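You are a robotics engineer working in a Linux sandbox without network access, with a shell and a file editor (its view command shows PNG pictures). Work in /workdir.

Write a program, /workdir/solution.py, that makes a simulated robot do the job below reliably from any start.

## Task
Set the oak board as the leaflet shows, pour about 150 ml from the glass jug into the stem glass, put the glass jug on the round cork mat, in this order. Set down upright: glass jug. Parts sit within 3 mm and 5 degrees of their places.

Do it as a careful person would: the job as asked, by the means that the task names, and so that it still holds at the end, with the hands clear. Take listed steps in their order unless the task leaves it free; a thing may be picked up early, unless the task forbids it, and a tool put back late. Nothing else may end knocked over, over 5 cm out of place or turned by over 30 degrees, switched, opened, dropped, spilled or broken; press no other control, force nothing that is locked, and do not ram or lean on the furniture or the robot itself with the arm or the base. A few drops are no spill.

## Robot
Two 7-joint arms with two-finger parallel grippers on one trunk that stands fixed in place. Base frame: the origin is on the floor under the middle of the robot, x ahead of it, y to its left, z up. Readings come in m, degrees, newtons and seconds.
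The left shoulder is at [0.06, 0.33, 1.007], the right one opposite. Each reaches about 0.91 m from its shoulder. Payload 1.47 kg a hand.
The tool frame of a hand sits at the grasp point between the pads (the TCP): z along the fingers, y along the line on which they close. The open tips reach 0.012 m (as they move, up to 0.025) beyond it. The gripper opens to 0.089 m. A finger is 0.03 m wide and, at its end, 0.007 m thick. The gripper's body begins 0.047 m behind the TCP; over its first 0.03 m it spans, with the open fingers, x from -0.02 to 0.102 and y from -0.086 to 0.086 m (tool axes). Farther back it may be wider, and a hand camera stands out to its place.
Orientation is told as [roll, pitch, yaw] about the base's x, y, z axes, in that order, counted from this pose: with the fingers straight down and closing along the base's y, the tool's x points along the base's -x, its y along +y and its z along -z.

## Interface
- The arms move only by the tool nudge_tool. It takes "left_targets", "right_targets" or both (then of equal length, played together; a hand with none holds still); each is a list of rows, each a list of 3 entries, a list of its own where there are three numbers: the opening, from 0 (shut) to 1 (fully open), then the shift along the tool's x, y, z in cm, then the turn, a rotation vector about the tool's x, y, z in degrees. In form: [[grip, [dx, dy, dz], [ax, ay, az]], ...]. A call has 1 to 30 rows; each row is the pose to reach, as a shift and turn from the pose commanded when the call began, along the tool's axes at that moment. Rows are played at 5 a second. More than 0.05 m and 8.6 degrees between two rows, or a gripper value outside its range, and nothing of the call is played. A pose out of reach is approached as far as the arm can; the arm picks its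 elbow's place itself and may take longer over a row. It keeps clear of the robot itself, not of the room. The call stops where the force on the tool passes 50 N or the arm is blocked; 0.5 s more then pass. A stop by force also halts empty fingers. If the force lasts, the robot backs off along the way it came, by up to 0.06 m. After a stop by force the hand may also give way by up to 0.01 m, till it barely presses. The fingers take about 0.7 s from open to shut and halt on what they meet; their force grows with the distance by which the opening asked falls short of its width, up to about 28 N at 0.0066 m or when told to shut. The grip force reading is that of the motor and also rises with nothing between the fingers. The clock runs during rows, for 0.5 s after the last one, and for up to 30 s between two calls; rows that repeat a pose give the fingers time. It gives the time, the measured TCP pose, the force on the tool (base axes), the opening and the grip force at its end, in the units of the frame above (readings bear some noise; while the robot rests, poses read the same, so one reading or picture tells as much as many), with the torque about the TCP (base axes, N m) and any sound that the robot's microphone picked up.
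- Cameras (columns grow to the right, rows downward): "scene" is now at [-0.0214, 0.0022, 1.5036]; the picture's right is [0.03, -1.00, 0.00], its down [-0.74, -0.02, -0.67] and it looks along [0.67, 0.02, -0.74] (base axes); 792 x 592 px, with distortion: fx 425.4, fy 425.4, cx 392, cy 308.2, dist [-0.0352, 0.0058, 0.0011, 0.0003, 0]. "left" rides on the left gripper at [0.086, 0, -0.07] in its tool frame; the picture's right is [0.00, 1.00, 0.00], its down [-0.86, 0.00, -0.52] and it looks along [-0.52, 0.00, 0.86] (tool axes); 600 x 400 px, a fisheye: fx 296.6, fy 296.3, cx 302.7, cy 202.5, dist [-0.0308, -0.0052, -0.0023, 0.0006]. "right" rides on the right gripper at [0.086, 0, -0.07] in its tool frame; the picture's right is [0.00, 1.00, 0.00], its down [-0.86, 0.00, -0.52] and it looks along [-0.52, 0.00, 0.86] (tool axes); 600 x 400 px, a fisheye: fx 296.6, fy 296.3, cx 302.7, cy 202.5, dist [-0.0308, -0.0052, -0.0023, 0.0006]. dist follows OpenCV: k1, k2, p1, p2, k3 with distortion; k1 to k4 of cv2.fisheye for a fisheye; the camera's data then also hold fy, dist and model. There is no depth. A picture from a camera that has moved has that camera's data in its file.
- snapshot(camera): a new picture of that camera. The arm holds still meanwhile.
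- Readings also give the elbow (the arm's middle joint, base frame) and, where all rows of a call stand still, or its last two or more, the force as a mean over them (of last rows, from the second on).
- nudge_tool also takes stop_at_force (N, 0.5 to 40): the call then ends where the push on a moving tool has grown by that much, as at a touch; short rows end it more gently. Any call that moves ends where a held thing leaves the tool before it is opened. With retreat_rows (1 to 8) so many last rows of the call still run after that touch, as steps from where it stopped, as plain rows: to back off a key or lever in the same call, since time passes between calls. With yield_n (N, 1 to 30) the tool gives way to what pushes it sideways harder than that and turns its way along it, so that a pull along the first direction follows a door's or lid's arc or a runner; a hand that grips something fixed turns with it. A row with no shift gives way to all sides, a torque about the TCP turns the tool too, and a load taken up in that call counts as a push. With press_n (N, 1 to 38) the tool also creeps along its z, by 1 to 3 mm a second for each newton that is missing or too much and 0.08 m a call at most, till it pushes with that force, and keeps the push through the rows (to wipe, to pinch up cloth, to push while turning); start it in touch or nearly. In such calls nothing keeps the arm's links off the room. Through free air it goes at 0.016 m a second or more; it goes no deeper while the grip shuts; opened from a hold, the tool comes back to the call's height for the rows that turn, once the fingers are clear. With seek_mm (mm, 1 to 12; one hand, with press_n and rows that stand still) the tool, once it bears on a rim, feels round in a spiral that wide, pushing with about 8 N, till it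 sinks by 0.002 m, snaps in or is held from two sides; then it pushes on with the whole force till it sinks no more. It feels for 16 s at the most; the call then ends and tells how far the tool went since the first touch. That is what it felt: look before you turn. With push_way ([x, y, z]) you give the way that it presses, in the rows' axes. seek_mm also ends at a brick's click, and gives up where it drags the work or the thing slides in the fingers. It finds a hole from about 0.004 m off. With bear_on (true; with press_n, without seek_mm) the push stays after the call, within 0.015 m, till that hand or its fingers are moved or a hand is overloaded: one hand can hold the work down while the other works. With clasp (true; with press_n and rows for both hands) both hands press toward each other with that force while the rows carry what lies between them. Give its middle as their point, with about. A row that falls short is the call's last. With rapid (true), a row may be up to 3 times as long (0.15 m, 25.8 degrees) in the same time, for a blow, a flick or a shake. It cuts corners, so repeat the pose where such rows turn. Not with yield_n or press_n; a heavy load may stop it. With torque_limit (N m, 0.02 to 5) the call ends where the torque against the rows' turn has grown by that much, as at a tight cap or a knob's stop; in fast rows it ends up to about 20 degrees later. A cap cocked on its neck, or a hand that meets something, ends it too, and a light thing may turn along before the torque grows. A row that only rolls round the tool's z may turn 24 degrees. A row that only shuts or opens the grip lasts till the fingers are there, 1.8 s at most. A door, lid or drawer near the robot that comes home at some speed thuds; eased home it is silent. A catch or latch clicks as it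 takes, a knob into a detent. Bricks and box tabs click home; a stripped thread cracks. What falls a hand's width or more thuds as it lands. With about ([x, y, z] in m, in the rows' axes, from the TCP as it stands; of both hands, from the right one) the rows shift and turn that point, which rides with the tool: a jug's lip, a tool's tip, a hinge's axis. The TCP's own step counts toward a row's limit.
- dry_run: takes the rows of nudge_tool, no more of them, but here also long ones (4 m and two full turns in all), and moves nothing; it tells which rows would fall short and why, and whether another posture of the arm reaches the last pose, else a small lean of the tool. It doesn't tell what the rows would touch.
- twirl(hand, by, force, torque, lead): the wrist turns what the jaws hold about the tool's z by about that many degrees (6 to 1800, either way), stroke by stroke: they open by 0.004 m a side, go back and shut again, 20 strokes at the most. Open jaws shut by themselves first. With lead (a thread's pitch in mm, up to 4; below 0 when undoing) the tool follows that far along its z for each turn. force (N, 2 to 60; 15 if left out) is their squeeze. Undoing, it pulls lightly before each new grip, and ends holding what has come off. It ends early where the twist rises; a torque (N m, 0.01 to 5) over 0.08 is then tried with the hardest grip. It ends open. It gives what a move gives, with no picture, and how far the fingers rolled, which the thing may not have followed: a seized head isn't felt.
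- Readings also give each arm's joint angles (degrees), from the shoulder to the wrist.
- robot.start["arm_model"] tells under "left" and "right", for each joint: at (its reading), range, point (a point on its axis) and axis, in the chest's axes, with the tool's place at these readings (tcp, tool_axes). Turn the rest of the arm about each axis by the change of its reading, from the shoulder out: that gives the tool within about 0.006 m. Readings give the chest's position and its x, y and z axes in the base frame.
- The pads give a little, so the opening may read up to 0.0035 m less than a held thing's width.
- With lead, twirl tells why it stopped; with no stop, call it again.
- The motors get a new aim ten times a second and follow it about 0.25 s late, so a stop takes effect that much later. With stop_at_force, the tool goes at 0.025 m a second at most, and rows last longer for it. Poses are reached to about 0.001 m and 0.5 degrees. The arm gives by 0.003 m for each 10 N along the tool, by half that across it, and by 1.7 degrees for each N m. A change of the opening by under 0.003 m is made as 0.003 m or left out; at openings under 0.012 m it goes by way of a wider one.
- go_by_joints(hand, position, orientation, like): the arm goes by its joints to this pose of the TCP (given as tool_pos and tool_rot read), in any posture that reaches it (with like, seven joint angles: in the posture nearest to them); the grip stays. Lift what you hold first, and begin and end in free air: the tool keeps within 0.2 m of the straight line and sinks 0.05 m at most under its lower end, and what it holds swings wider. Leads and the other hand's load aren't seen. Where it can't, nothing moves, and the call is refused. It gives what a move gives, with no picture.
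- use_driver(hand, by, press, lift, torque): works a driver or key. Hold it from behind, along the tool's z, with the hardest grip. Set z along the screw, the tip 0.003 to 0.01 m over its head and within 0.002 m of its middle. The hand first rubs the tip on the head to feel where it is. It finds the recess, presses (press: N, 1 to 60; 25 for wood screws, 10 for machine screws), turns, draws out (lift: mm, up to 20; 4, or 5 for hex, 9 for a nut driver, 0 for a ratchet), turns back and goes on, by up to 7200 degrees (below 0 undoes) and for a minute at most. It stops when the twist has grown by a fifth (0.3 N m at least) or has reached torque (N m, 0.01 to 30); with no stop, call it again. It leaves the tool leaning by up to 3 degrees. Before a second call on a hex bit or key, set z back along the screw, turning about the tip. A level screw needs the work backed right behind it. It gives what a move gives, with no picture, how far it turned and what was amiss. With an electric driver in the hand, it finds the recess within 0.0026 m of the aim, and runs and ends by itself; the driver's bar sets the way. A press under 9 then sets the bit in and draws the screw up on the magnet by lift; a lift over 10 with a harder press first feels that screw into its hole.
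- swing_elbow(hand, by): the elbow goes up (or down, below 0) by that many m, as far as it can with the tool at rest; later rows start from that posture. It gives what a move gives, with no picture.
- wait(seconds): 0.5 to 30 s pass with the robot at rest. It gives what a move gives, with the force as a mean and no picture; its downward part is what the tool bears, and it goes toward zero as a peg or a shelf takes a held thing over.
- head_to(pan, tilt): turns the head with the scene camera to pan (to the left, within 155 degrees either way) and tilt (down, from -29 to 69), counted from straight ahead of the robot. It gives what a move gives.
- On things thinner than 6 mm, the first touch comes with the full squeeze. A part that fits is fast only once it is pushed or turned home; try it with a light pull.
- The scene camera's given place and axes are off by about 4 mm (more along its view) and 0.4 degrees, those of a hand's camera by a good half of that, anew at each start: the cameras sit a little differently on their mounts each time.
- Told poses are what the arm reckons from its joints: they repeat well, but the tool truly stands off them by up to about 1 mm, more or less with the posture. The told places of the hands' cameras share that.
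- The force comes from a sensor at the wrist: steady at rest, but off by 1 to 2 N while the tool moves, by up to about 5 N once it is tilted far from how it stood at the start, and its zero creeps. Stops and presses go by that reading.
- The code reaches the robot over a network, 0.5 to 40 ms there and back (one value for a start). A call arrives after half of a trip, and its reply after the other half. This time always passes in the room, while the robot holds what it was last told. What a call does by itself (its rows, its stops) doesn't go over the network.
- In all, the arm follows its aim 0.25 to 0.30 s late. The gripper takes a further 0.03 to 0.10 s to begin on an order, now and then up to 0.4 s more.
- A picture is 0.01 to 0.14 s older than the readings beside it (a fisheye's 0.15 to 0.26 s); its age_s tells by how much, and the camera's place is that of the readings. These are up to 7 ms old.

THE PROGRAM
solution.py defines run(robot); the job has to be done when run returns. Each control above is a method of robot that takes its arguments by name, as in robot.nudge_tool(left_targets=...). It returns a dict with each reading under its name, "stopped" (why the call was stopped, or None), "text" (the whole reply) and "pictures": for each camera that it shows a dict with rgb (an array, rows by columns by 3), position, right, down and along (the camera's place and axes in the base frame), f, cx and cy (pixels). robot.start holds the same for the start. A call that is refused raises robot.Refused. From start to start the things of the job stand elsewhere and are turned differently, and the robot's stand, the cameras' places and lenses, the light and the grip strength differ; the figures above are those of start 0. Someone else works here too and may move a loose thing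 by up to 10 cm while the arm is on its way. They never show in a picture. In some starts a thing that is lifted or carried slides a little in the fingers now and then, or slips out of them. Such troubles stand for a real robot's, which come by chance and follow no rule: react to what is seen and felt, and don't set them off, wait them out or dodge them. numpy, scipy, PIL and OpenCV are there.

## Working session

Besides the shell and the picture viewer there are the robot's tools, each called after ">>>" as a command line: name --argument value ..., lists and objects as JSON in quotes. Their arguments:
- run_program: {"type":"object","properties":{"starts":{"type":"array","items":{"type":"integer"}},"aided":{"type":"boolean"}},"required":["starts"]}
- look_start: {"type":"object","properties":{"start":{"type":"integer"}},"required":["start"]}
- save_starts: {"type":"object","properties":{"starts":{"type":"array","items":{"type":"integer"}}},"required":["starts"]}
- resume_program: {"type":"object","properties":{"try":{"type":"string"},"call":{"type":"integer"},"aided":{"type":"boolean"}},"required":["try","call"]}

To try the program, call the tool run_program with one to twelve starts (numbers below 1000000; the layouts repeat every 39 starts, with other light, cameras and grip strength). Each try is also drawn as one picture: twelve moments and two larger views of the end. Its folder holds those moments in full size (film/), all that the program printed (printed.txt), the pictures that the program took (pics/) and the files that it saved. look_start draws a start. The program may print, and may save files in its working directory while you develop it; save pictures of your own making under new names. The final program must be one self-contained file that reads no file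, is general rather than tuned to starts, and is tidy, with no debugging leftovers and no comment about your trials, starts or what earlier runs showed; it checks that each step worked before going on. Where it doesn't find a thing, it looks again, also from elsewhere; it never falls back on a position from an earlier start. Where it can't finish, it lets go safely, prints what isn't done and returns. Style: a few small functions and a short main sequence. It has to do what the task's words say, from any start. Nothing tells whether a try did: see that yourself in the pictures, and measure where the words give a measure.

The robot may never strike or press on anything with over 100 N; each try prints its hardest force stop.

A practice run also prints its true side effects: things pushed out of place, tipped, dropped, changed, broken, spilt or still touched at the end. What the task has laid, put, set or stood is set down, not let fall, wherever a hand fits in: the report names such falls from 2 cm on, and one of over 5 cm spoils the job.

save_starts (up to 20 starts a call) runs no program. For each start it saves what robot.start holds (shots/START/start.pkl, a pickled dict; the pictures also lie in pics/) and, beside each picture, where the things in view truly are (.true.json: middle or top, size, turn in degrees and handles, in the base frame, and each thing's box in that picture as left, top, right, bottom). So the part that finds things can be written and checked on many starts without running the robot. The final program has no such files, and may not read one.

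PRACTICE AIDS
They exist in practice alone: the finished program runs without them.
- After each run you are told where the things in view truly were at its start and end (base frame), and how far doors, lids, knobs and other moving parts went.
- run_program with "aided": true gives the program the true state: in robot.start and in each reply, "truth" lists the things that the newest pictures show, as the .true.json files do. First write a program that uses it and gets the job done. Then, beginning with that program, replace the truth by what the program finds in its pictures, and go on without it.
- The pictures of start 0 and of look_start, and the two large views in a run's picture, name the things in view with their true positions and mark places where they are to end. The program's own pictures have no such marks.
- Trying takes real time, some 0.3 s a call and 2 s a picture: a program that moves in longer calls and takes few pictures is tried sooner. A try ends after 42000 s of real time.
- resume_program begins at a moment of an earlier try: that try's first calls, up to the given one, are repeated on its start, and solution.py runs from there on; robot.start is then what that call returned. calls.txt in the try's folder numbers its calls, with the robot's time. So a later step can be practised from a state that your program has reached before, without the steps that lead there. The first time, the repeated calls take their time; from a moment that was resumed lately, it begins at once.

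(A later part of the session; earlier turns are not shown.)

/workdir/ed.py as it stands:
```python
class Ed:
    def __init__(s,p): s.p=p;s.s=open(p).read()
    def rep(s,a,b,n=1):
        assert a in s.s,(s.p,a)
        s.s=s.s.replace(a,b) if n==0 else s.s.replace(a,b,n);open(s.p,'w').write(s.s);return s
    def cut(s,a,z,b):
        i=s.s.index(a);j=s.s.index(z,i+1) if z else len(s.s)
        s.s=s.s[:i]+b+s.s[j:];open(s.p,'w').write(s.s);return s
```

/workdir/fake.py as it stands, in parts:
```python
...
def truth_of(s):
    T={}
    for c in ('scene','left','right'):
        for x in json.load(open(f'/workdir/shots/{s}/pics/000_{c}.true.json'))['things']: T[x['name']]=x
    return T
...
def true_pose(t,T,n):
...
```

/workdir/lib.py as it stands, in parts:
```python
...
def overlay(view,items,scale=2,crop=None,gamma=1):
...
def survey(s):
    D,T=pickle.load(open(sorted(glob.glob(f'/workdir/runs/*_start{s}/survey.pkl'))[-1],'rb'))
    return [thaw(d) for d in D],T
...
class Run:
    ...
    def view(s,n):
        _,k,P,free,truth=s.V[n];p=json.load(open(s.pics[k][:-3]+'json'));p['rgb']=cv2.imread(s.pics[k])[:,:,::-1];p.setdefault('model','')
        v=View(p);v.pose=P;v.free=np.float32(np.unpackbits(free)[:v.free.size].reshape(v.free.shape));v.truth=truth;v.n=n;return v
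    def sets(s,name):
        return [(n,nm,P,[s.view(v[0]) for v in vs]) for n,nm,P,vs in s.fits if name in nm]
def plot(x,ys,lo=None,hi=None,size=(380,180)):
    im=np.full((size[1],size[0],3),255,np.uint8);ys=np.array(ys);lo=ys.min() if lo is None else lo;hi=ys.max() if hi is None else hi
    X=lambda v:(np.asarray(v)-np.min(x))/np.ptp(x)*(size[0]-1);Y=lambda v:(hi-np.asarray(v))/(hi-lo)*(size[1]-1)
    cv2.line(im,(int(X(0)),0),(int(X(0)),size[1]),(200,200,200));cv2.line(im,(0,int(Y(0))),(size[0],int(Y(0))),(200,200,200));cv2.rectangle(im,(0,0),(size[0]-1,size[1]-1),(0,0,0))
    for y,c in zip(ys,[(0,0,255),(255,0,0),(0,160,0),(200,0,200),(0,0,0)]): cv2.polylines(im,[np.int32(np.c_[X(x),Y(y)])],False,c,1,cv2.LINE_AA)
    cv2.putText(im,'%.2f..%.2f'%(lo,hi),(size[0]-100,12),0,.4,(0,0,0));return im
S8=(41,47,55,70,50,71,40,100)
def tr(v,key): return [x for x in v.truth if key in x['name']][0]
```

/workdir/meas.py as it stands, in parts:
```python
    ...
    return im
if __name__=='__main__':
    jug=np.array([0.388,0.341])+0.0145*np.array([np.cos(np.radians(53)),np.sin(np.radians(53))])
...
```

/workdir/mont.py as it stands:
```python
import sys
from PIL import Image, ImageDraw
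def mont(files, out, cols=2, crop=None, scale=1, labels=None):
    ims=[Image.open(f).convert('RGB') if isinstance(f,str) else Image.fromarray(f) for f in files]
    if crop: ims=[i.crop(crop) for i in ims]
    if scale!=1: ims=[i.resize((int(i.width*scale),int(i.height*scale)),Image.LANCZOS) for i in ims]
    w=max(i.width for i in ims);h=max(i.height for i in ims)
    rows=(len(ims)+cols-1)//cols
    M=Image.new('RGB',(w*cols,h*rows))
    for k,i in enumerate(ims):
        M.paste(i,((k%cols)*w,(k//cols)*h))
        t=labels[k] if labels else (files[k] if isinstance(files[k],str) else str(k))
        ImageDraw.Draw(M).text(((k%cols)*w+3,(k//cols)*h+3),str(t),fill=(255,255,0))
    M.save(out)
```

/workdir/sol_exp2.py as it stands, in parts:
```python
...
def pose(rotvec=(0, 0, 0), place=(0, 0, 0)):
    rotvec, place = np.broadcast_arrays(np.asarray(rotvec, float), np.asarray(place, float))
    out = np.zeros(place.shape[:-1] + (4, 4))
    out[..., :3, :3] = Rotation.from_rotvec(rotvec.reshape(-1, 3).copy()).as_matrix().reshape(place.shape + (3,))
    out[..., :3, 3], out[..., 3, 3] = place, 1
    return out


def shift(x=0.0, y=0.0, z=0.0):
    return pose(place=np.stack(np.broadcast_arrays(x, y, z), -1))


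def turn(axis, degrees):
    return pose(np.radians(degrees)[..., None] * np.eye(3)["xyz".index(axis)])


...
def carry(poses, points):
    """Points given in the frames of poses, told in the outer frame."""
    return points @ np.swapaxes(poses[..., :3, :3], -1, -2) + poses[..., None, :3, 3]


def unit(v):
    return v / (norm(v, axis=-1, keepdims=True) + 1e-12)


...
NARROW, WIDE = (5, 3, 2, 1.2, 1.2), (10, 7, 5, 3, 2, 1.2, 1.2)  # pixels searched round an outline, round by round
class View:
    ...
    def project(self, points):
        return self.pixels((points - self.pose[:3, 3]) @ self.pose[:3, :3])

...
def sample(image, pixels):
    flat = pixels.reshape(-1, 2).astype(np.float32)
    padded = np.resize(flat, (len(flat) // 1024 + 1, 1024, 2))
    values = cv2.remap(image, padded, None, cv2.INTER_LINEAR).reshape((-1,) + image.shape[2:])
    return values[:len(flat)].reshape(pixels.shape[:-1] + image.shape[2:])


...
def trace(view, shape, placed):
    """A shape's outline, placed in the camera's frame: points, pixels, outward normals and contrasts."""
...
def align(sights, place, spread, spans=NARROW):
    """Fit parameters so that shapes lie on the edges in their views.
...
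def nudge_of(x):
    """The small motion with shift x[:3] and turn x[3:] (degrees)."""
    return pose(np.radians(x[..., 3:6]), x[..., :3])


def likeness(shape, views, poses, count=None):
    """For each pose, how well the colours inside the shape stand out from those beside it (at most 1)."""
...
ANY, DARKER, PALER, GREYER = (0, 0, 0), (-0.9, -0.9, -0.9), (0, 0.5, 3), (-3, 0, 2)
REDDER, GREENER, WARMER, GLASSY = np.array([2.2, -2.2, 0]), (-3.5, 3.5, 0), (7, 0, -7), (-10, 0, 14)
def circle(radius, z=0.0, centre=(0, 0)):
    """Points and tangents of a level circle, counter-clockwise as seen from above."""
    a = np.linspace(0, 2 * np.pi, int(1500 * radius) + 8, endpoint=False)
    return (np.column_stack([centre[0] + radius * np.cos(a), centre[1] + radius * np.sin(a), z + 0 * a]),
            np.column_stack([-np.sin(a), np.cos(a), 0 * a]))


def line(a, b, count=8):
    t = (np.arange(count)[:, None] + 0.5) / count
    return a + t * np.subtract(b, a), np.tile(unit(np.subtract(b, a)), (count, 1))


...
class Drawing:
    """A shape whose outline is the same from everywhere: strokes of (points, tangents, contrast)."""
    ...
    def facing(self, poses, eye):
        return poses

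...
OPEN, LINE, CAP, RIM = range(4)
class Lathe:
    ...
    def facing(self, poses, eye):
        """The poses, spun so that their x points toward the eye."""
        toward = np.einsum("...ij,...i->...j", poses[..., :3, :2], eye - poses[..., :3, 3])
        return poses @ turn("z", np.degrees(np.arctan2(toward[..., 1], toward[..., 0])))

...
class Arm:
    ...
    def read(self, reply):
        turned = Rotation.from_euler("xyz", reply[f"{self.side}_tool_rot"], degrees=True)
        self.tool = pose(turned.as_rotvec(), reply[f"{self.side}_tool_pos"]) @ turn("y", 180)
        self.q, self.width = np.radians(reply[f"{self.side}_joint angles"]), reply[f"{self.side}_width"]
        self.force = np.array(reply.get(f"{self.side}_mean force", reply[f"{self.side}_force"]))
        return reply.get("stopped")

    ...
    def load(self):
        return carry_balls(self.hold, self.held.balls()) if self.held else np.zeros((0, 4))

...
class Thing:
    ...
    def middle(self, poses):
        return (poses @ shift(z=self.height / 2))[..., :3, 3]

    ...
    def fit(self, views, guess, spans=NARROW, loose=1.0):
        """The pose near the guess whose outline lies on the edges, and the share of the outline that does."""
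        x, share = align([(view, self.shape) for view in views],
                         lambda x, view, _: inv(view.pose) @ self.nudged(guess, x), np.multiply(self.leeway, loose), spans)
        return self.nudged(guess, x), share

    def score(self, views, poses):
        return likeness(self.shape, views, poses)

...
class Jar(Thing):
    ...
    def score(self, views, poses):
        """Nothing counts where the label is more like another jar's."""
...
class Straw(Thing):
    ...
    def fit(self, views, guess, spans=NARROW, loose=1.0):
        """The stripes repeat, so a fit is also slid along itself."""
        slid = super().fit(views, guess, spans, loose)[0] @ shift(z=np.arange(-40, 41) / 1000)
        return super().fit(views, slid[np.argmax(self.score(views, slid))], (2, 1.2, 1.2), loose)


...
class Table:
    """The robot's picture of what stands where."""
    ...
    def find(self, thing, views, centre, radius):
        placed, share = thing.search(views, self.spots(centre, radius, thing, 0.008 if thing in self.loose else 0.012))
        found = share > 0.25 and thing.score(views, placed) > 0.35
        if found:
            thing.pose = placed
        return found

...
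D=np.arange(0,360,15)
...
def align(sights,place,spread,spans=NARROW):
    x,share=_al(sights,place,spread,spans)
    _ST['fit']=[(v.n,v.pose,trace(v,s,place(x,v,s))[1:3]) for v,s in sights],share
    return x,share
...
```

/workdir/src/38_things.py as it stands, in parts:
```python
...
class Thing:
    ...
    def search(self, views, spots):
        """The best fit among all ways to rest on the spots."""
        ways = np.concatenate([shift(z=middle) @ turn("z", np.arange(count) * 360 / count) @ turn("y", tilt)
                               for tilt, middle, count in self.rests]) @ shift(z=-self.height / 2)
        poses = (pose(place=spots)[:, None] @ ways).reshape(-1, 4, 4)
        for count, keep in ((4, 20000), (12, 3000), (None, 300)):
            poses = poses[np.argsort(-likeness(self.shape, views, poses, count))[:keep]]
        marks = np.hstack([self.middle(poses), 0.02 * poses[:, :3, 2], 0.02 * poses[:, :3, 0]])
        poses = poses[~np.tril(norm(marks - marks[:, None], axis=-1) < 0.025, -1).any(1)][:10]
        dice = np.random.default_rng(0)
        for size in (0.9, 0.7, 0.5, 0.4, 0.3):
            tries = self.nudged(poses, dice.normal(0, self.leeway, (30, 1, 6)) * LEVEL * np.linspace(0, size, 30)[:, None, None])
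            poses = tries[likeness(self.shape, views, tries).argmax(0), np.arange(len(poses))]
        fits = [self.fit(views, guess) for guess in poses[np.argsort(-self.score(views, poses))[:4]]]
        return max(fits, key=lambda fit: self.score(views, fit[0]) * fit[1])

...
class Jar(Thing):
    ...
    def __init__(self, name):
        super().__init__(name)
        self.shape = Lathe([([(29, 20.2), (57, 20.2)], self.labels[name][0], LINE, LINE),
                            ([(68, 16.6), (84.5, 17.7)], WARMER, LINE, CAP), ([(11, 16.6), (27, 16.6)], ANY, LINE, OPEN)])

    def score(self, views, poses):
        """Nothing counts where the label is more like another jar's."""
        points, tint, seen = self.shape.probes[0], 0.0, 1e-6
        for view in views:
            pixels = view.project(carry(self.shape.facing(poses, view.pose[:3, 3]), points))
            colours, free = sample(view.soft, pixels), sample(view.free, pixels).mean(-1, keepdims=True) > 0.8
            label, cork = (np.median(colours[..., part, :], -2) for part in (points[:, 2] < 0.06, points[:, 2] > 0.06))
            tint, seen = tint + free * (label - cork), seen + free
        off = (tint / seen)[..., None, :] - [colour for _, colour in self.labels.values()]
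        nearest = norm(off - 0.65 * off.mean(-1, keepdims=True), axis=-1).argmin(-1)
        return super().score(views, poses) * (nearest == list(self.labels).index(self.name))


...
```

View /workdir/v/a.png

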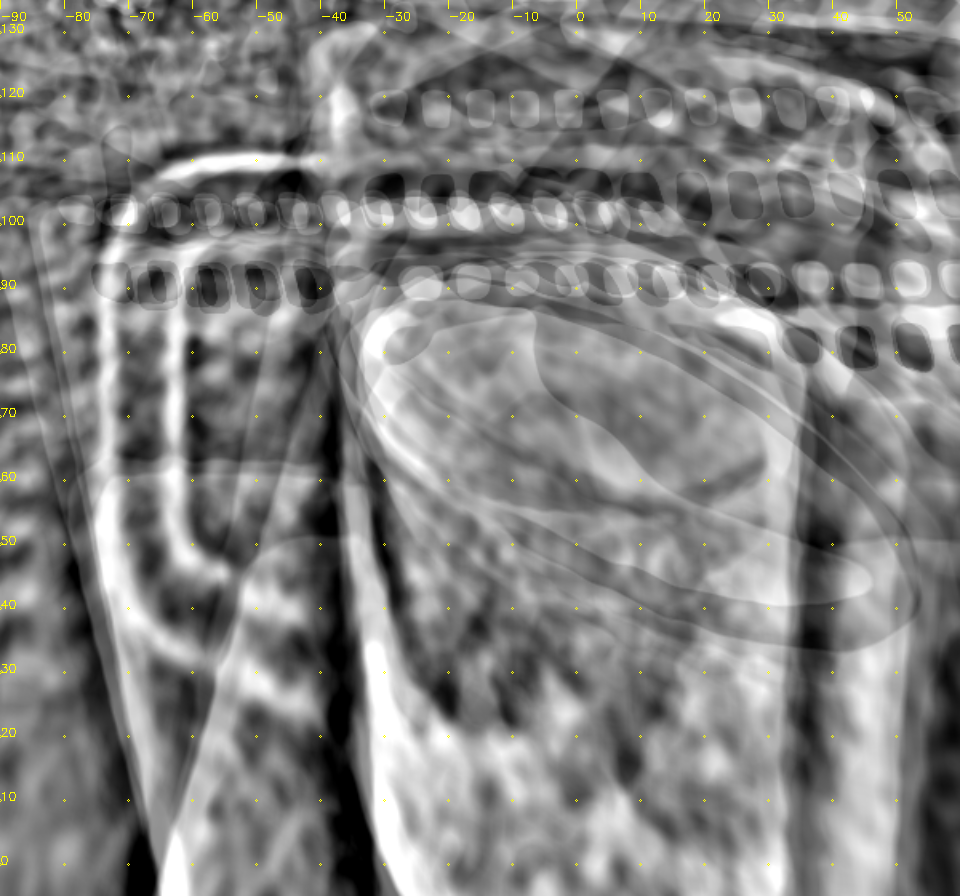

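```bash
cd /workdir && cat > t2.py <<'E'
from lib import *
from scipy.optimize import minimize
K=np.array([(-41,0,104),(-60,0,103),(-67.5,0,95),(-68.3,0,52),(-65,0,42),(-58,0,38),(-39,0,29.5)])/1000
C,T=[np.vstack(p) for p in zip(*(line(a,b,int(500*norm(b-a))) for a,b in zip(K,K[1:])))]
A=np.arange(-180,180,1.);D=[]
def rims(v,spun,r,d):
    c=carry(spun,C);side=unit(np.cross(carry(spun,C+T)-c,c-v.pose[:3,3]))
    at=lambda k:sample(v.soft,v.project(np.concatenate([c+k*side,c-k*side],1)))
    on=at(r);return on-at(r+d),on-at(r-d),sample(v.free,v.project(np.concatenate([c,c],1)))
for s in S8:
    R=Run(f'018_start{s}');n,nm,P,V=R.sets('close jug')[0]
    P=shift(*P[:2,3],.748)@turn('z',tr(V[0],'jug')['yaw']-90)
    D.append([rims(v,P@turn('z',A),.0053,.003) for v in V])
def curve(d,w,sel=(0,1,2)):
    return sum(np.mean(d[i][2]*np.clip(np.minimum(d[i][0]@w,d[i][1]@w+0.3),-0.3,1),1) for i in sel)/len(sel)
def margins(w,sel=(0,1,2)):
    out=[]
    for d in D:
        c=curve(d,np.float32(w),sel);c=c-np.median(c);out.append(c[abs(A)<5].max()/c[abs(A)>12].max())
    return np.array(out)
for w in [(-10,0,14),(12,-36,24),(0,-20,24),(0,-25,24),(6,-25,24),(0,0,10),(10,-30,26),(0,-15,20),(16,-36,24)]:
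    for k in (2,5): print(w,k,margins(np.multiply(w,k)).round(1),margins(np.multiply(w,k),(0,1)).round(1))
w=np.float32([10,-30,26])*4
mont([plot(A,[curve(d,w)]) for d in D],'v/a.png',3,labels=list(map(str,S8)))
E
python3 t2.py
```

```text
(-10, 0, 14) 2 [4.1 4.3 1.6 3.5 3.4 3.8 5.7 7. ] [3.5 2.6 1.2 3.5 3.1 3.2 4.1 4.8]
(-10, 0, 14) 5 [4.9 3.2 1.9 2.8 2.9 4.  4.1 5.8] [3.2 2.4 1.5 3.  3.2 3.7 3.1 4.3]
(12, -36, 24) 2 [4.4 5.5 3.2 3.7 1.9 6.3 3.9 4.8] [3.8 3.9 2.1 2.7 1.2 4.  2.5 2.8]
(12, -36, 24) 5 [4.7 4.5 2.7 3.4 2.1 7.5 4.2 3.6] [4.4 3.3 1.7 2.3 1.4 4.8 2.7 2.2]
(0, -20, 24) 2 [5.  4.2 2.  3.1 3.5 4.9 4.6 6.3] [4.4 2.8 1.8 3.  3.4 3.9 3.7 4.5]
(0, -20, 24) 5 [5.  3.3 2.  2.5 2.9 5.2 3.8 5. ] [4.  2.8 1.7 2.8 3.  4.3 2.9 3.6]
(0, -25, 24) 2 [4.  4.9 2.4 3.7 1.8 5.2 3.5 4.5] [5.4 3.1 1.9 3.  0.9 6.  2.8 2.4]
(0, -25, 24) 5 [4.2 3.9 2.  3.2 1.6 5.3 3.1 2.9] [6.1 2.6 1.5 2.4 0.9 5.7 2.4 1.7]
(6, -25, 24) 2 [4.9 4.2 1.7 2.7 3.3 5.8 4.6 6.3] [4.  3.  1.8 2.7 3.2 5.1 3.3 4.6]
(6, -25, 24) 5 [4.6 3.5 1.6 2.3 2.7 5.8 3.9 4.5] [3.9 2.8 1.5 2.6 2.9 4.7 2.8 3.8]
(0, 0, 10) 2 [5.2 2.4 1.2 4.  4.  2.8 4.6 6.1] [2.2 2.2 1.  3.8 3.8 2.3 4.  4.6]
(0, 0, 10) 5 [5.1 2.3 1.4 2.9 3.  3.1 3.8 4.6] [2.3 1.9 1.1 3.6 4.2 2.5 3.5 3.3]
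(10, -30, 26) 2 [4.9 4.3 1.5 2.7 3.1 5.6 4.5 5.8] [3.9 3.1 1.6 2.6 3.1 4.5 3.1 4.6]
(10, -30, 26) 5 [4.8 3.6 1.5 2.3 2.6 5.4 4.1 4.1] [4.  2.9 1.4 2.6 2.9 4.5 2.6 3.7]
(0, -15, 20) 2 [5.2 4.4 1.8 3.3 3.7 4.3 5.2 6.8] [3.8 2.9 1.6 3.3 3.7 3.8 3.9 5.3]
(0, -15, 20) 5 [5.6 3.3 1.8 2.5 3.  4.1 4.  5.9] [3.6 2.7 1.6 3.  3.4 4.1 3.1 4.3]
(16, -36, 24) 2 [5.  4.9 1.8 3.  3.2 5.3 4.8 5.2] [3.5 3.8 1.9 2.7 2.8 3.9 3.1 4.3]
(16, -36, 24) 5 [4.8 4.  1.6 2.7 2.5 5.7 4.4 3.7] [3.6 3.2 1.8 2.6 2.7 4.6 2.6 3.5]
```

```bash
cd /workdir && cp t2.py handle_test.py && cat > t2.py <<'E'
from lib import *
exec(open('fake.py').read())
ims=[];lab=[]
for s in S8:
    R=Run(f'018_start{s}');n,nm,P,V=R.sets('chia')[0];T=truth_of(s%39)
    for name in ('sesame jar','hemp jar','chia jar'):
        J=Jar(name)
        try: P0=true_pose(J,T,s)
        except IndexError: continue
        P,sh=max([J.fit(V,P0),J.fit(V,P0@shift(z=.0845)@turn('x',180))][:1+(P0[2,2]<.5)],key=lambda f:f[1]*likeness(J.shape,V,f[0]))
        pts=J.shape.probes[0];out=[]
        for v in V:
            px=v.project(carry(J.shape.facing(P,v.pose[:3,3]),pts));col=sample(v.soft,px)
            if sample(v.free,px).mean()>.8: out.append(np.median(col[pts[:,2]<.06],0)-np.median(col[pts[:,2]>.06],0))
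        print(s,name[:4],'up' if P0[2,2]>.5 else 'ly','share %.2f like %.2f score %.2f'%(sh,likeness(J.shape,V,P),J.score(V,P)),np.mean(out,0).round(2))
        if name[0]=='s' and s in (41,55,71,40): ims+=[overlay(v,[(J.shape,P)],4,150) for v in V];lab+=[str(s)]*4
mont(ims,'v/a.png',4,labels=lab)
E
python3 t2.py
```

```text
41 sesa up share 0.52 like 0.43 score 0.43 [-0.09  0.07  0.22]
41 hemp ly share 0.43 like 0.54 score 0.54 [-0.16  0.11  0.11]
41 chia up share 0.59 like 0.64 score 0.64 [-0.66 -0.47 -0.22]
47 sesa ly share 0.41 like 0.63 score 0.63 [0.21 0.36 0.51]
47 hemp up share 0.46 like 0.51 score 0.51 [-0.49 -0.15 -0.09]
47 chia up share 0.63 like 0.79 score 0.79 [-0.74 -0.54 -0.24]
55 sesa up share 0.42 like 0.25 score 0.25 [-0.11  0.05  0.22]
55 hemp ly share 0.39 like 0.56 score 0.56 [-0.2   0.16  0.  ]
55 chia up share 0.59 like 0.70 score 0.70 [-0.65 -0.46 -0.2 ]
70 sesa ly share 0.38 like 0.56 score 0.56 [0.2  0.36 0.46]
70 hemp up share 0.41 like 0.46 score 0.46 [-0.44 -0.09 -0.09]
70 chia up share 0.67 like 0.62 score 0.62 [-0.69 -0.48 -0.17]
50 sesa ly share 0.35 like 0.57 score 0.57 [0.24 0.35 0.43]
50 hemp ly share 0.31 like 0.51 score 0.51 [-0.16  0.15  0.06]
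50 chia up share 0.49 like 0.48 score 0.48 [-0.65 -0.46 -0.13]
71 sesa up share 0.38 like 0.36 score 0.36 [-0.08  0.06  0.23]
71 hemp up share 0.40 like 0.60 score 0.60 [-0.4  -0.08 -0.09]
71 chia up share 0.55 like 0.68 score 0.68 [-0.62 -0.42 -0.14]
40 sesa up share 0.44 like 0.43 score 0.43 [-0.13  0.03  0.24]
40 hemp up share 0.43 like 0.55 score 0.55 [-0.44 -0.08 -0.09]
40 chia up share 0.64 like 0.76 score 0.76 [-0.76 -0.56 -0.23]
100 sesa ly share 0.52 like 0.63 score 0.63 [0.22 0.36 0.47]
100 hemp up share 0.43 like 0.59 score 0.59 [-0.45 -0.09 -0.05]
100 chia up share 0.63 like 0.55 score 0.55 [-0.7 -0.5 -0.2]
```

View /workdir/v/a.png

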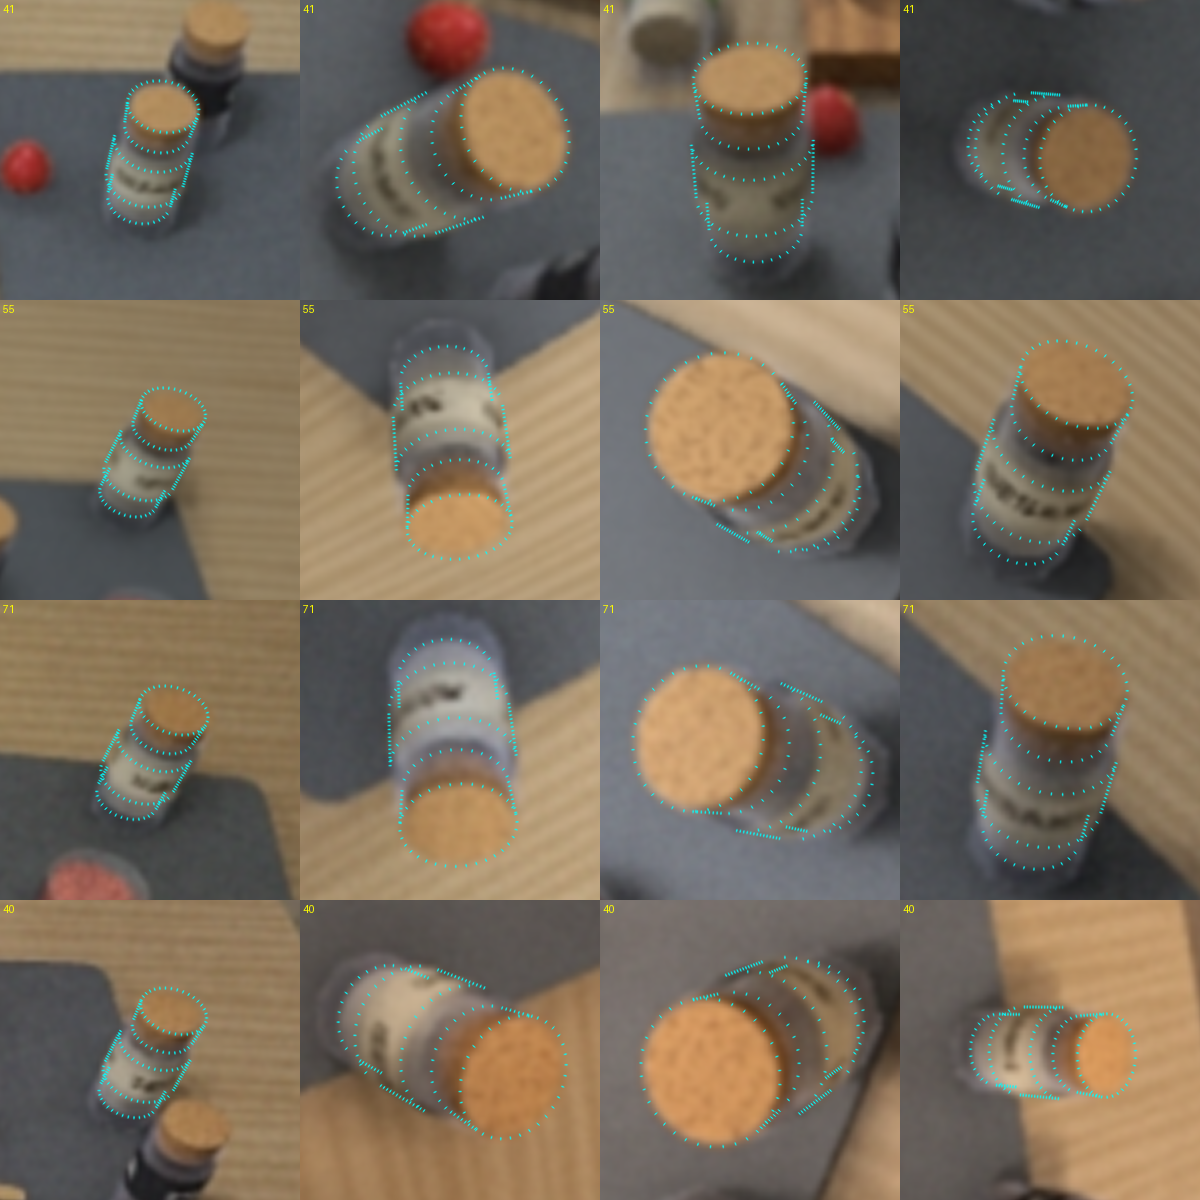

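```bash
cd /workdir && cat >> lib.py <<'E'
def table_of(R,upto='jug'):
    """a Table (no robot) with the flats as the run found them, and the survey views"""
    t=Table.__new__(Table);A=Arm
    class N:
        def __init__(s,r,side): s.side=side;s.held=None;s.outward=1 if side=='left' else -1
    globals()['Arm']=N;Table.__init__(t,None);globals()['Arm']=A
    for th in t.flats+[t.leaflet]:
        f=[f for f in R.fits if f[1]==th.name]
        if f: th.pose=f[0][2]
    V=[R.view(n) for n in sorted(R.V)[:7]];t.board.pose=t.board.fit(V[1:],t.board.pose,WIDE)[0]
    return t,V
E
cat > t2.py <<'E'
from lib import *
exec(open('fake.py').read())
ims=[];lab=[]
for s in (41,55,71,40):
    R=Run(f'018_start{s}');t,V=table_of(R);V=V[:1]+V[4:];T=truth_of(s%39);J=t.parts[0];m=J.middle(true_pose(J,T,s))
    spots=t.spots(t.board.pose[:3,3]+(-.09,-.35,0),.33,J)
    ways = np.concatenate([shift(z=middle) @ turn("z", np.arange(count) * 360 / count) @ turn("y", tilt) for tilt, middle, count in J.rests]) @ shift(z=-J.height / 2)
    poses = (pose(place=spots)[:, None] @ ways).reshape(-1, 4, 4)
    for count, keep in ((4, 20000), (12, 3000), (None, 300)):
        l=likeness(J.shape, V, poses, count);o=np.argsort(-l);poses=poses[o];i=np.flatnonzero((norm(J.middle(poses)-m,axis=1)<.008)&(poses[:,2,2]>.9))
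        print(s,count,i[:3],l[o][i[:3]],l[o][[0,keep-1]]);poses=poses[:keep]
    marks = np.hstack([J.middle(poses), 0.02 * poses[:, :3, 2], 0.02 * poses[:, :3, 0]])
    poses = poses[~np.tril(norm(marks - marks[:, None], axis=-1) < 0.025, -1).any(1)][:10]
    ims+=[overlay(v,[(J.shape,P) for P in poses],1) for v in V[1:3]]
mont(ims,'v/a.png',2)
E
python3 t2.py
```

```text
41 4 [ 72  84 105] [0.46  0.454 0.443] [0.558 0.091]
41 12 [30 48 93] [0.425 0.411 0.39 ] [0.542 0.217]
41 None [12 25 58] [0.425 0.408 0.39 ] [0.522 0.341]
55 4 [333 369] [0.425 0.418] [0.674 0.101]
55 12 [4073 4626] [0.204 0.196] [0.71  0.224]
55 None [] [] [0.674 0.353]
71 4 [  19   73 1786] [0.51  0.452 0.291] [0.584 0.098]
71 12 [ 381  547 3876] [0.326 0.31  0.203] [0.54  0.219]
71 None [493 572] [0.304 0.296] [0.492 0.324]
40 4 [ 6  9 62] [0.527 0.524 0.467] [0.56  0.093]
40 12 [ 50 203 307] [0.424 0.369 0.345] [0.57  0.218]
40 None [ 54 126 268] [0.403 0.374 0.344] [0.547 0.339]
```

View /workdir/v/a.png

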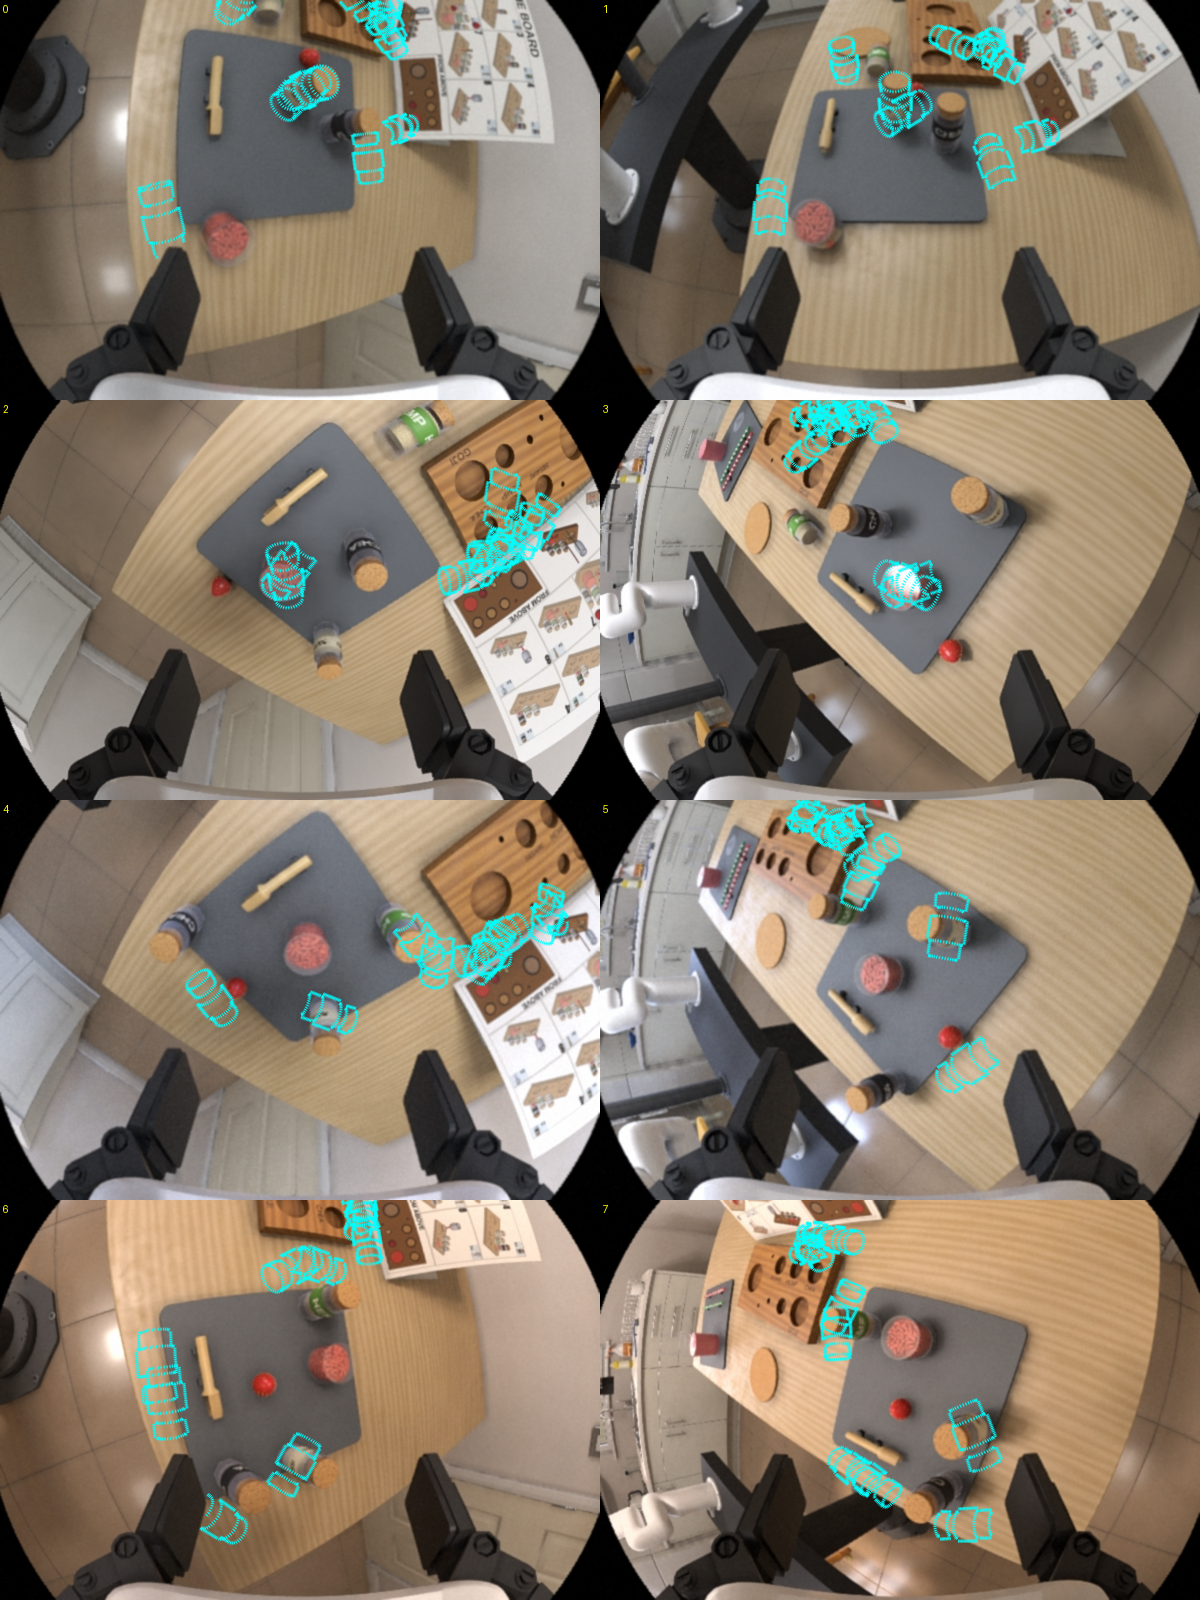

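```bash
cd /workdir && cat > det.py <<'E'
"""det.py name-filter : detection over all saved surveys"""
from lib import *
exec(open('fake.py').read())
OLD=(0,10,2,3,7,8,11,16,17,21,22,31,32,36)
def bare():
    t=Table.__new__(Table);G=Table.__init__.__globals__;A=G['Arm']
    class N:
        def __init__(s,r,side): s.side=side;s.held=None;s.outward=1 if side=='left' else -1
    G['Arm']=N;Table.__init__(t,None);G['Arm']=A;return t
def scene(s):
    t=bare()
    if s in OLD:
        V,T=survey(s);close=[[v for v in V if v.tag==k] for k in ('left','right')]
    else:
        R=Run(f'*_start{s}');V=[R.view(n) for n in sorted(R.V)[:7]];close=[V[1:4],V[4:7]]
    T=truth_of(s%39);above=V[0];f=f'/tmp/flats{s}.pkl'
    t.board.pose=t.board.fit(V[1:],true_pose(t.board,T,s),WIDE)[0];centre=t.board.pose[:3,3]
    sides=[centre+(-0.09,0.35*a.outward,0.03) for a in t.arms]
    e,_=align([(above,t.board.shape)],lambda x,*_: inv(above.pose@nudge_of(x))@t.board.pose,[0.004]*3+[0.4]*3,WIDE);above.pose=above.pose@nudge_of(e)
    if os.path.exists(f): t.mats[0].pose,t.mats[1].pose,t.leaflet.pose=pickle.load(open(f,'rb'))
    else:
        for m,v,sd in zip(t.mats,close,sides): t.find(m,v,sd,.2)
        t.find(t.leaflet,V,centre+(.15,0,0),.17);pickle.dump((t.mats[0].pose,t.mats[1].pose,t.leaflet.pose),open(f,'wb'))
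    return t,above,close,sides,T
def one(s):
    t,above,close,sides,T=scene(s);out=[]
    for th in [t.cork]+t.loose:
        try: P0=true_pose(th,T,s)
        except IndexError: continue
        if any(k in th.name for k in sys.argv[1].split(',')):
            side=int(not isinstance(th,(Jug,Glass,Straw)));V=[above]+close[side];t0=time.time();c,r=sides[side],.33
            if th is t.cork: V=[above]+close[0]+close[1];c,r=t.board.pose[:3,3]-(.2,0,0),.25
            P,sh=th.search(V,t.spots(c,r,th));e=1000*norm(th.middle(P)-th.middle(P0));a=abs(np.degrees(np.arccos(P[2,2].clip(-1,1))-np.arccos(P0[2,2].clip(-1,1))))
            out.append('%s %s%.0fmm %.0f° sc %.2f sh %.2f %.0fs'%(th.name[:6],'BAD ' if e>12 else '',e,a,th.score(V,P),sh,time.time()-t0))
        th.pose=P0
    return str(s)+' '+' | '.join(out)
if __name__=='__main__':
    from multiprocessing import Pool
    cv2.setNumThreads(1)
    for l in Pool(2).imap(one,[int(a) for a in sys.argv[2:]] or OLD+S8): print(l)
E
python3 - <<'E'
from ed import Ed
e=Ed('src/38_things.py')
e.rep("""([(11, 16.6), (27, 16.6)], ANY, LINE, OPEN)])
""","""([(11, 16.6), (27, 16.6)], ANY, LINE, OPEN)])
        inside, outside, contrasts = self.shape.probes
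        own = np.arange(len(inside)) % 6 < 2  # these set the glass against the jar's own cork, whatever lies behind
        outside[own], contrasts[own] = inside[own] * (0.9, 0.9, 0) + (0, 0, 0.078), (-4, 0, 4)
        inside[own, 2] = np.resize([0.05, 0.05, 0.02, 0.02, 0.06, 0.06], own.sum())
""")
e.rep("(points[:, 2] < 0.06, points[:, 2] > 0.06)","(abs(points[:, 2] - 0.043) < 0.014, points[:, 2] > 0.065)")
E
export OMP_NUM_THREADS=1 OPENBLAS_NUM_THREADS=1; time python3 det.py jar,cork
```

```text
0 cork m 6mm 0° sc 0.70 sh 0.40 1s | sesame 1mm 1° sc 0.57 sh 0.52 1s | hemp j BAD 96mm 99° sc 0.48 sh 0.14 1s | chia j 1mm 2° sc 0.79 sh 0.63 1s
10 cork m 8mm 0° sc 0.70 sh 0.39 1s | sesame 2mm 0° sc 0.72 sh 0.50 1s | hemp j 2mm 3° sc 0.76 sh 0.44 1s | chia j 3mm 3° sc 0.77 sh 0.60 1s
2 cork m 7mm 0° sc 0.62 sh 0.35 1s | sesame 2mm 1° sc 0.59 sh 0.50 1s | hemp j 4mm 3° sc 0.57 sh 0.43 1s | chia j 2mm 1° sc 0.71 sh 0.56 1s
3 cork m 7mm 0° sc 0.67 sh 0.34 1s | sesame 2mm 0° sc 0.72 sh 0.47 1s | hemp j 3mm 1° sc 0.62 sh 0.42 1s | chia j 3mm 0° sc 0.58 sh 0.51 1s
7 cork m 7mm 0° sc 0.68 sh 0.37 1s | sesame 12mm 2° sc 0.60 sh 0.32 1s | hemp j 2mm 1° sc 0.68 sh 0.42 1s | chia j 1mm 0° sc 0.56 sh 0.55 1s
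8 cork m 6mm 0° sc 0.67 sh 0.38 1s | sesame 2mm 0° sc 0.60 sh 0.36 1s | hemp j 3mm 1° sc 0.61 sh 0.44 1s | chia j 2mm 1° sc 0.70 sh 0.55 1s
11 cork m 5mm 0° sc 0.66 sh 0.31 1s | sesame 2mm 1° sc 0.63 sh 0.35 1s | hemp j 2mm 1° sc 0.66 sh 0.38 1s | chia j 2mm 1° sc 0.67 sh 0.55 1s
16 cork m 7mm 0° sc 0.62 sh 0.33 1s | sesame 4mm 0° sc 0.60 sh 0.37 1s | hemp j 3mm 1° sc 0.65 sh 0.38 1s | chia j 3mm 2° sc 0.68 sh 0.57 1s
17 cork m 6mm 0° sc 0.64 sh 0.31 1s | sesame 1mm 1° sc 0.67 sh 0.43 1s | hemp j 1mm 1° sc 0.55 sh 0.44 1s | chia j 1mm 2° sc 0.73 sh 0.58 1s
21 cork m 5mm 0° sc 0.65 sh 0.36 1s | sesame 1mm 1° sc 0.73 sh 0.45 1s | hemp j 2mm 2° sc 0.60 sh 0.46 1s | chia j 1mm 0° sc 0.47 sh 0.59 1s
22 cork m 9mm 0° sc 0.63 sh 0.33 1s | sesame 1mm 1° sc 0.62 sh 0.50 1s | hemp j 2mm 1° sc 0.69 sh 0.44 1s | chia j 2mm 0° sc 0.63 sh 0.67 1s
31 cork m 6mm 0° sc 0.62 sh 0.34 1s | sesame 1mm 0° sc 0.71 sh 0.47 1s | hemp j 1mm 1° sc 0.55 sh 0.46 1s | chia j 2mm 1° sc 0.71 sh 0.66 1s
32 cork m 6mm 0° sc 0.62 sh 0.33 1s | sesame 2mm 1° sc 0.73 sh 0.46 1s | hemp j 3mm 1° sc 0.66 sh 0.47 1s | chia j 2mm 0° sc 0.60 sh 0.61 1s
36 cork m 5mm 0° sc 0.68 sh 0.34 0s | sesame 0mm 2° sc 0.59 sh 0.38 1s | hemp j 1mm 1° sc 0.66 sh 0.41 1s | chia j 1mm 1° sc 0.62 sh 0.62 1s
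41 cork m 6mm 0° sc 0.71 sh 0.29 1s | sesame 0mm 1° sc 0.60 sh 0.51 1s | hemp j 1mm 2° sc 0.61 sh 0.43 1s | chia j 1mm 1° sc 0.71 sh 0.59 1s
47 cork m 6mm 0° sc 0.66 sh 0.31 1s | sesame 2mm 0° sc 0.70 sh 0.42 1s | hemp j 1mm 1° sc 0.63 sh 0.46 1s | chia j 1mm 2° sc 0.82 sh 0.65 1s
55 cork m 7mm 0° sc 0.67 sh 0.24 1s | sesame BAD 366mm 94° sc 0.66 sh 0.23 1s | hemp j 3mm 1° sc 0.61 sh 0.39 1s | chia j 2mm 2° sc 0.76 sh 0.60 1s
70 cork m 7mm 0° sc 0.62 sh 0.34 1s | sesame 2mm 0° sc 0.63 sh 0.40 1s | hemp j 1mm 1° sc 0.57 sh 0.40 1s | chia j 1mm 1° sc 0.70 sh 0.67 1s
50 cork m 6mm 0° sc 0.75 sh 0.32 1s | sesame 4mm 0° sc 0.67 sh 0.36 1s | hemp j 3mm 2° sc 0.57 sh 0.32 1s | chia j 2mm 1° sc 0.62 sh 0.50 1s
71 cork m 7mm 0° sc 0.71 sh 0.30 1s | sesame 2mm 1° sc 0.54 sh 0.40 1s | hemp j 3mm 1° sc 0.70 sh 0.41 1s | chia j 1mm 1° sc 0.76 sh 0.57 1s
40 cork m 5mm 0° sc 0.69 sh 0.31 1s | sesame 1mm 0° sc 0.59 sh 0.43 1s | hemp j 1mm 1° sc 0.66 sh 0.42 1s | chia j 1mm 1° sc 0.80 sh 0.63 1s
100 cork m 7mm 0° sc 0.74 sh 0.33 1s | sesame 1mm 0° sc 0.66 sh 0.51 1s | hemp j 1mm 0° sc 0.69 sh 0.42 1s | chia j 1mm 1° sc 0.66 sh 0.64 1s
real	1m3.293s
user	1m55.888s
sys	0m4.140s
```

```bash
cd /workdir && cat > t2.py <<'E'
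from det import *
def raw(shape,views,poses):
    inside,outside,contrasts=shape.probes;S=[];F=[]
    for view in views:
        faced=shape.facing(poses,view.pose[:3,3]);a,b=(view.project(carry(faced,p)) for p in (inside,outside))
        F.append(sample(view.free,a)*sample(view.free,b)>.99);S.append(np.sum((sample(view.soft,a)-sample(view.soft,b))*contrasts,-1))
    return np.array(S),np.array(F)
def go(s):
    t,above,close,sides,T=scene(s);out=[]
    for J in t.parts[:3]:
        V=[above]+close[1];P0=true_pose(J,T,s);m=J.middle(P0)
        ways = np.concatenate([shift(z=middle) @ turn("z", np.arange(count) * 360 / count) @ turn("y", tilt) for tilt, middle, count in J.rests]) @ shift(z=-J.height / 2)
        poses=(pose(place=t.spots(sides[1],.33,J))[:,None]@ways).reshape(-1,4,4)
        for count,keep in ((6,30000),(18,6000)): poses=poses[np.argsort(-likeness(J.shape,V,poses,count))[:keep]]
        S,F=raw(J.shape,V,poses);ins,outs,_=J.shape.probes;own=np.arange(len(ins))%6<2;groups=[own,~own&(ins[:,2]<.06),~own&(ins[:,2]>.06)]
        mean=lambda S,g=slice(None):(S*F)[...,g].mean(-1).sum(0)/(F[...,g].mean(-1).sum(0)+.5)
        ok=J.score(V,poses)!=0
        pair=np.minimum(S,S[...,np.arange(len(ins))^1])
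        var=[mean(S.clip(-1,1)),mean(S.clip(-1,1))*ok,mean(S.clip(-1,.4))*ok,mean(S.clip(-.4,.4))*ok,np.min([mean(S.clip(-1,1),g) for g in groups],0)*ok,mean(pair.clip(-1,1))*ok,mean(pair.clip(-.2,1))*ok,mean(np.abs(S).clip(0,.6))*ok]
        marks=np.hstack([J.middle(poses),.02*poses[:,:3,2]]);r=[]
        good=(norm(J.middle(poses)-m,axis=1)<.011)&(abs(poses[:,:3,2]@P0[:3,2])>.9)
        for v in var:
            o=np.argsort(-v)[:1200];k=o[~np.tril(norm(marks[o]-marks[o][:,None],axis=-1)<.02,-1).any(1)];i=np.flatnonzero(good[k]);r.append(i[0] if len(i) else 99)
        out.append(r)
    return out
from multiprocessing import Pool
R=np.array(Pool(2).map(go,OLD+S8)).reshape(-1,8)
for c in R.T: print(np.sort(c)[::-1][:14])
E
export OMP_NUM_THREADS=1 OPENBLAS_NUM_THREADS=1; time python3 t2.py
```

```text
[19 10  5  3  3  2  2  2  2  1  1  1  0  0]
[16  3  2  2  1  1  1  1  0  0  0  0  0  0]
[99 99 99 99 97 45 24 16 11 10 10  5  5  5]
[99 99 99 37  8  7  4  3  2  2  2  2  2  2]
[127  99  99  99  99  99  99  99  99  99  99  99  31  17]
[99 99 11  5  3  3  3  3  2  2  2  1  1  1]
[99 99  3  2  2  1  1  1  1  0  0  0  0  0]
[99 14  4  3  2  1  0  0  0  0  0  0  0  0]
real	1m16.400s
user	2m11.572s
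sys	0m8.526s
```

```bash
cd /workdir && python3 - <<'E'
from ed import Ed
e=Ed('src/38_things.py')
e.cut("        for count, keep in ((4, 20000)","        dice = ","""        for count, keep in ((6, 30000), (18, 5000)):
            poses = poses[np.argsort(-likeness(self.shape, views, poses, count))[:keep]]
        poses = poses[np.argsort(-self.score(views, poses))[:1000]]
        marks = np.hstack([self.middle(poses), 0.02 * poses[:, :3, 2], 0.02 * poses[:, :3, 0]])
        poses = poses[~np.tril(norm(marks - marks[:, None], axis=-1) < 0.02, -1).any(1)][:24]
""")
e.rep("""        fits = [self.fit(views, guess) for guess in poses[np.argsort(-self.score(views, poses))[:4]]]
        return max(fits, key=lambda fit: self.score(views, fit[0]) * fit[1])""","""        return max((self.fit(views, guess) for guess in poses), key=lambda fit: self.score(views, fit[0]) * fit[1])""")
E
cat > t2.py <<'E'
from det import *
ims=[]
for s in (41,50,71):
    t,above,close,sides,T=scene(s);P=true_pose(t.cork,T,s);print([x for x in T.values() if 'cork' in x['name']])
    sh=Drawing([(*circle(.055,.008),WARMER)])
    vs=sorted([above]+close[0]+close[1],key=lambda v:-len(trace(v,sh,inv(v.pose)@P)[0])/norm(v.pose[:3,3]-P[:3,3]))[:4]
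    ims+=[overlay(v,[(sh,P)],4,190) for v in vs]
mont(ims,'v/a.png',4)
E
python3 t2.py
```

```text
[{'name': 'round cork mat', 'top': [0.554, 0.029, 0.748], 'size': [0.11, 0.11], 'yaw': -110.0}]
[{'name': 'round cork mat', 'top': [0.529, 0.133, 0.748], 'size': [0.11, 0.11], 'yaw': -68.0}]
[{'name': 'round cork mat', 'top': [0.434, -0.095, 0.748], 'size': [0.11, 0.11], 'yaw': -102.0}]
```

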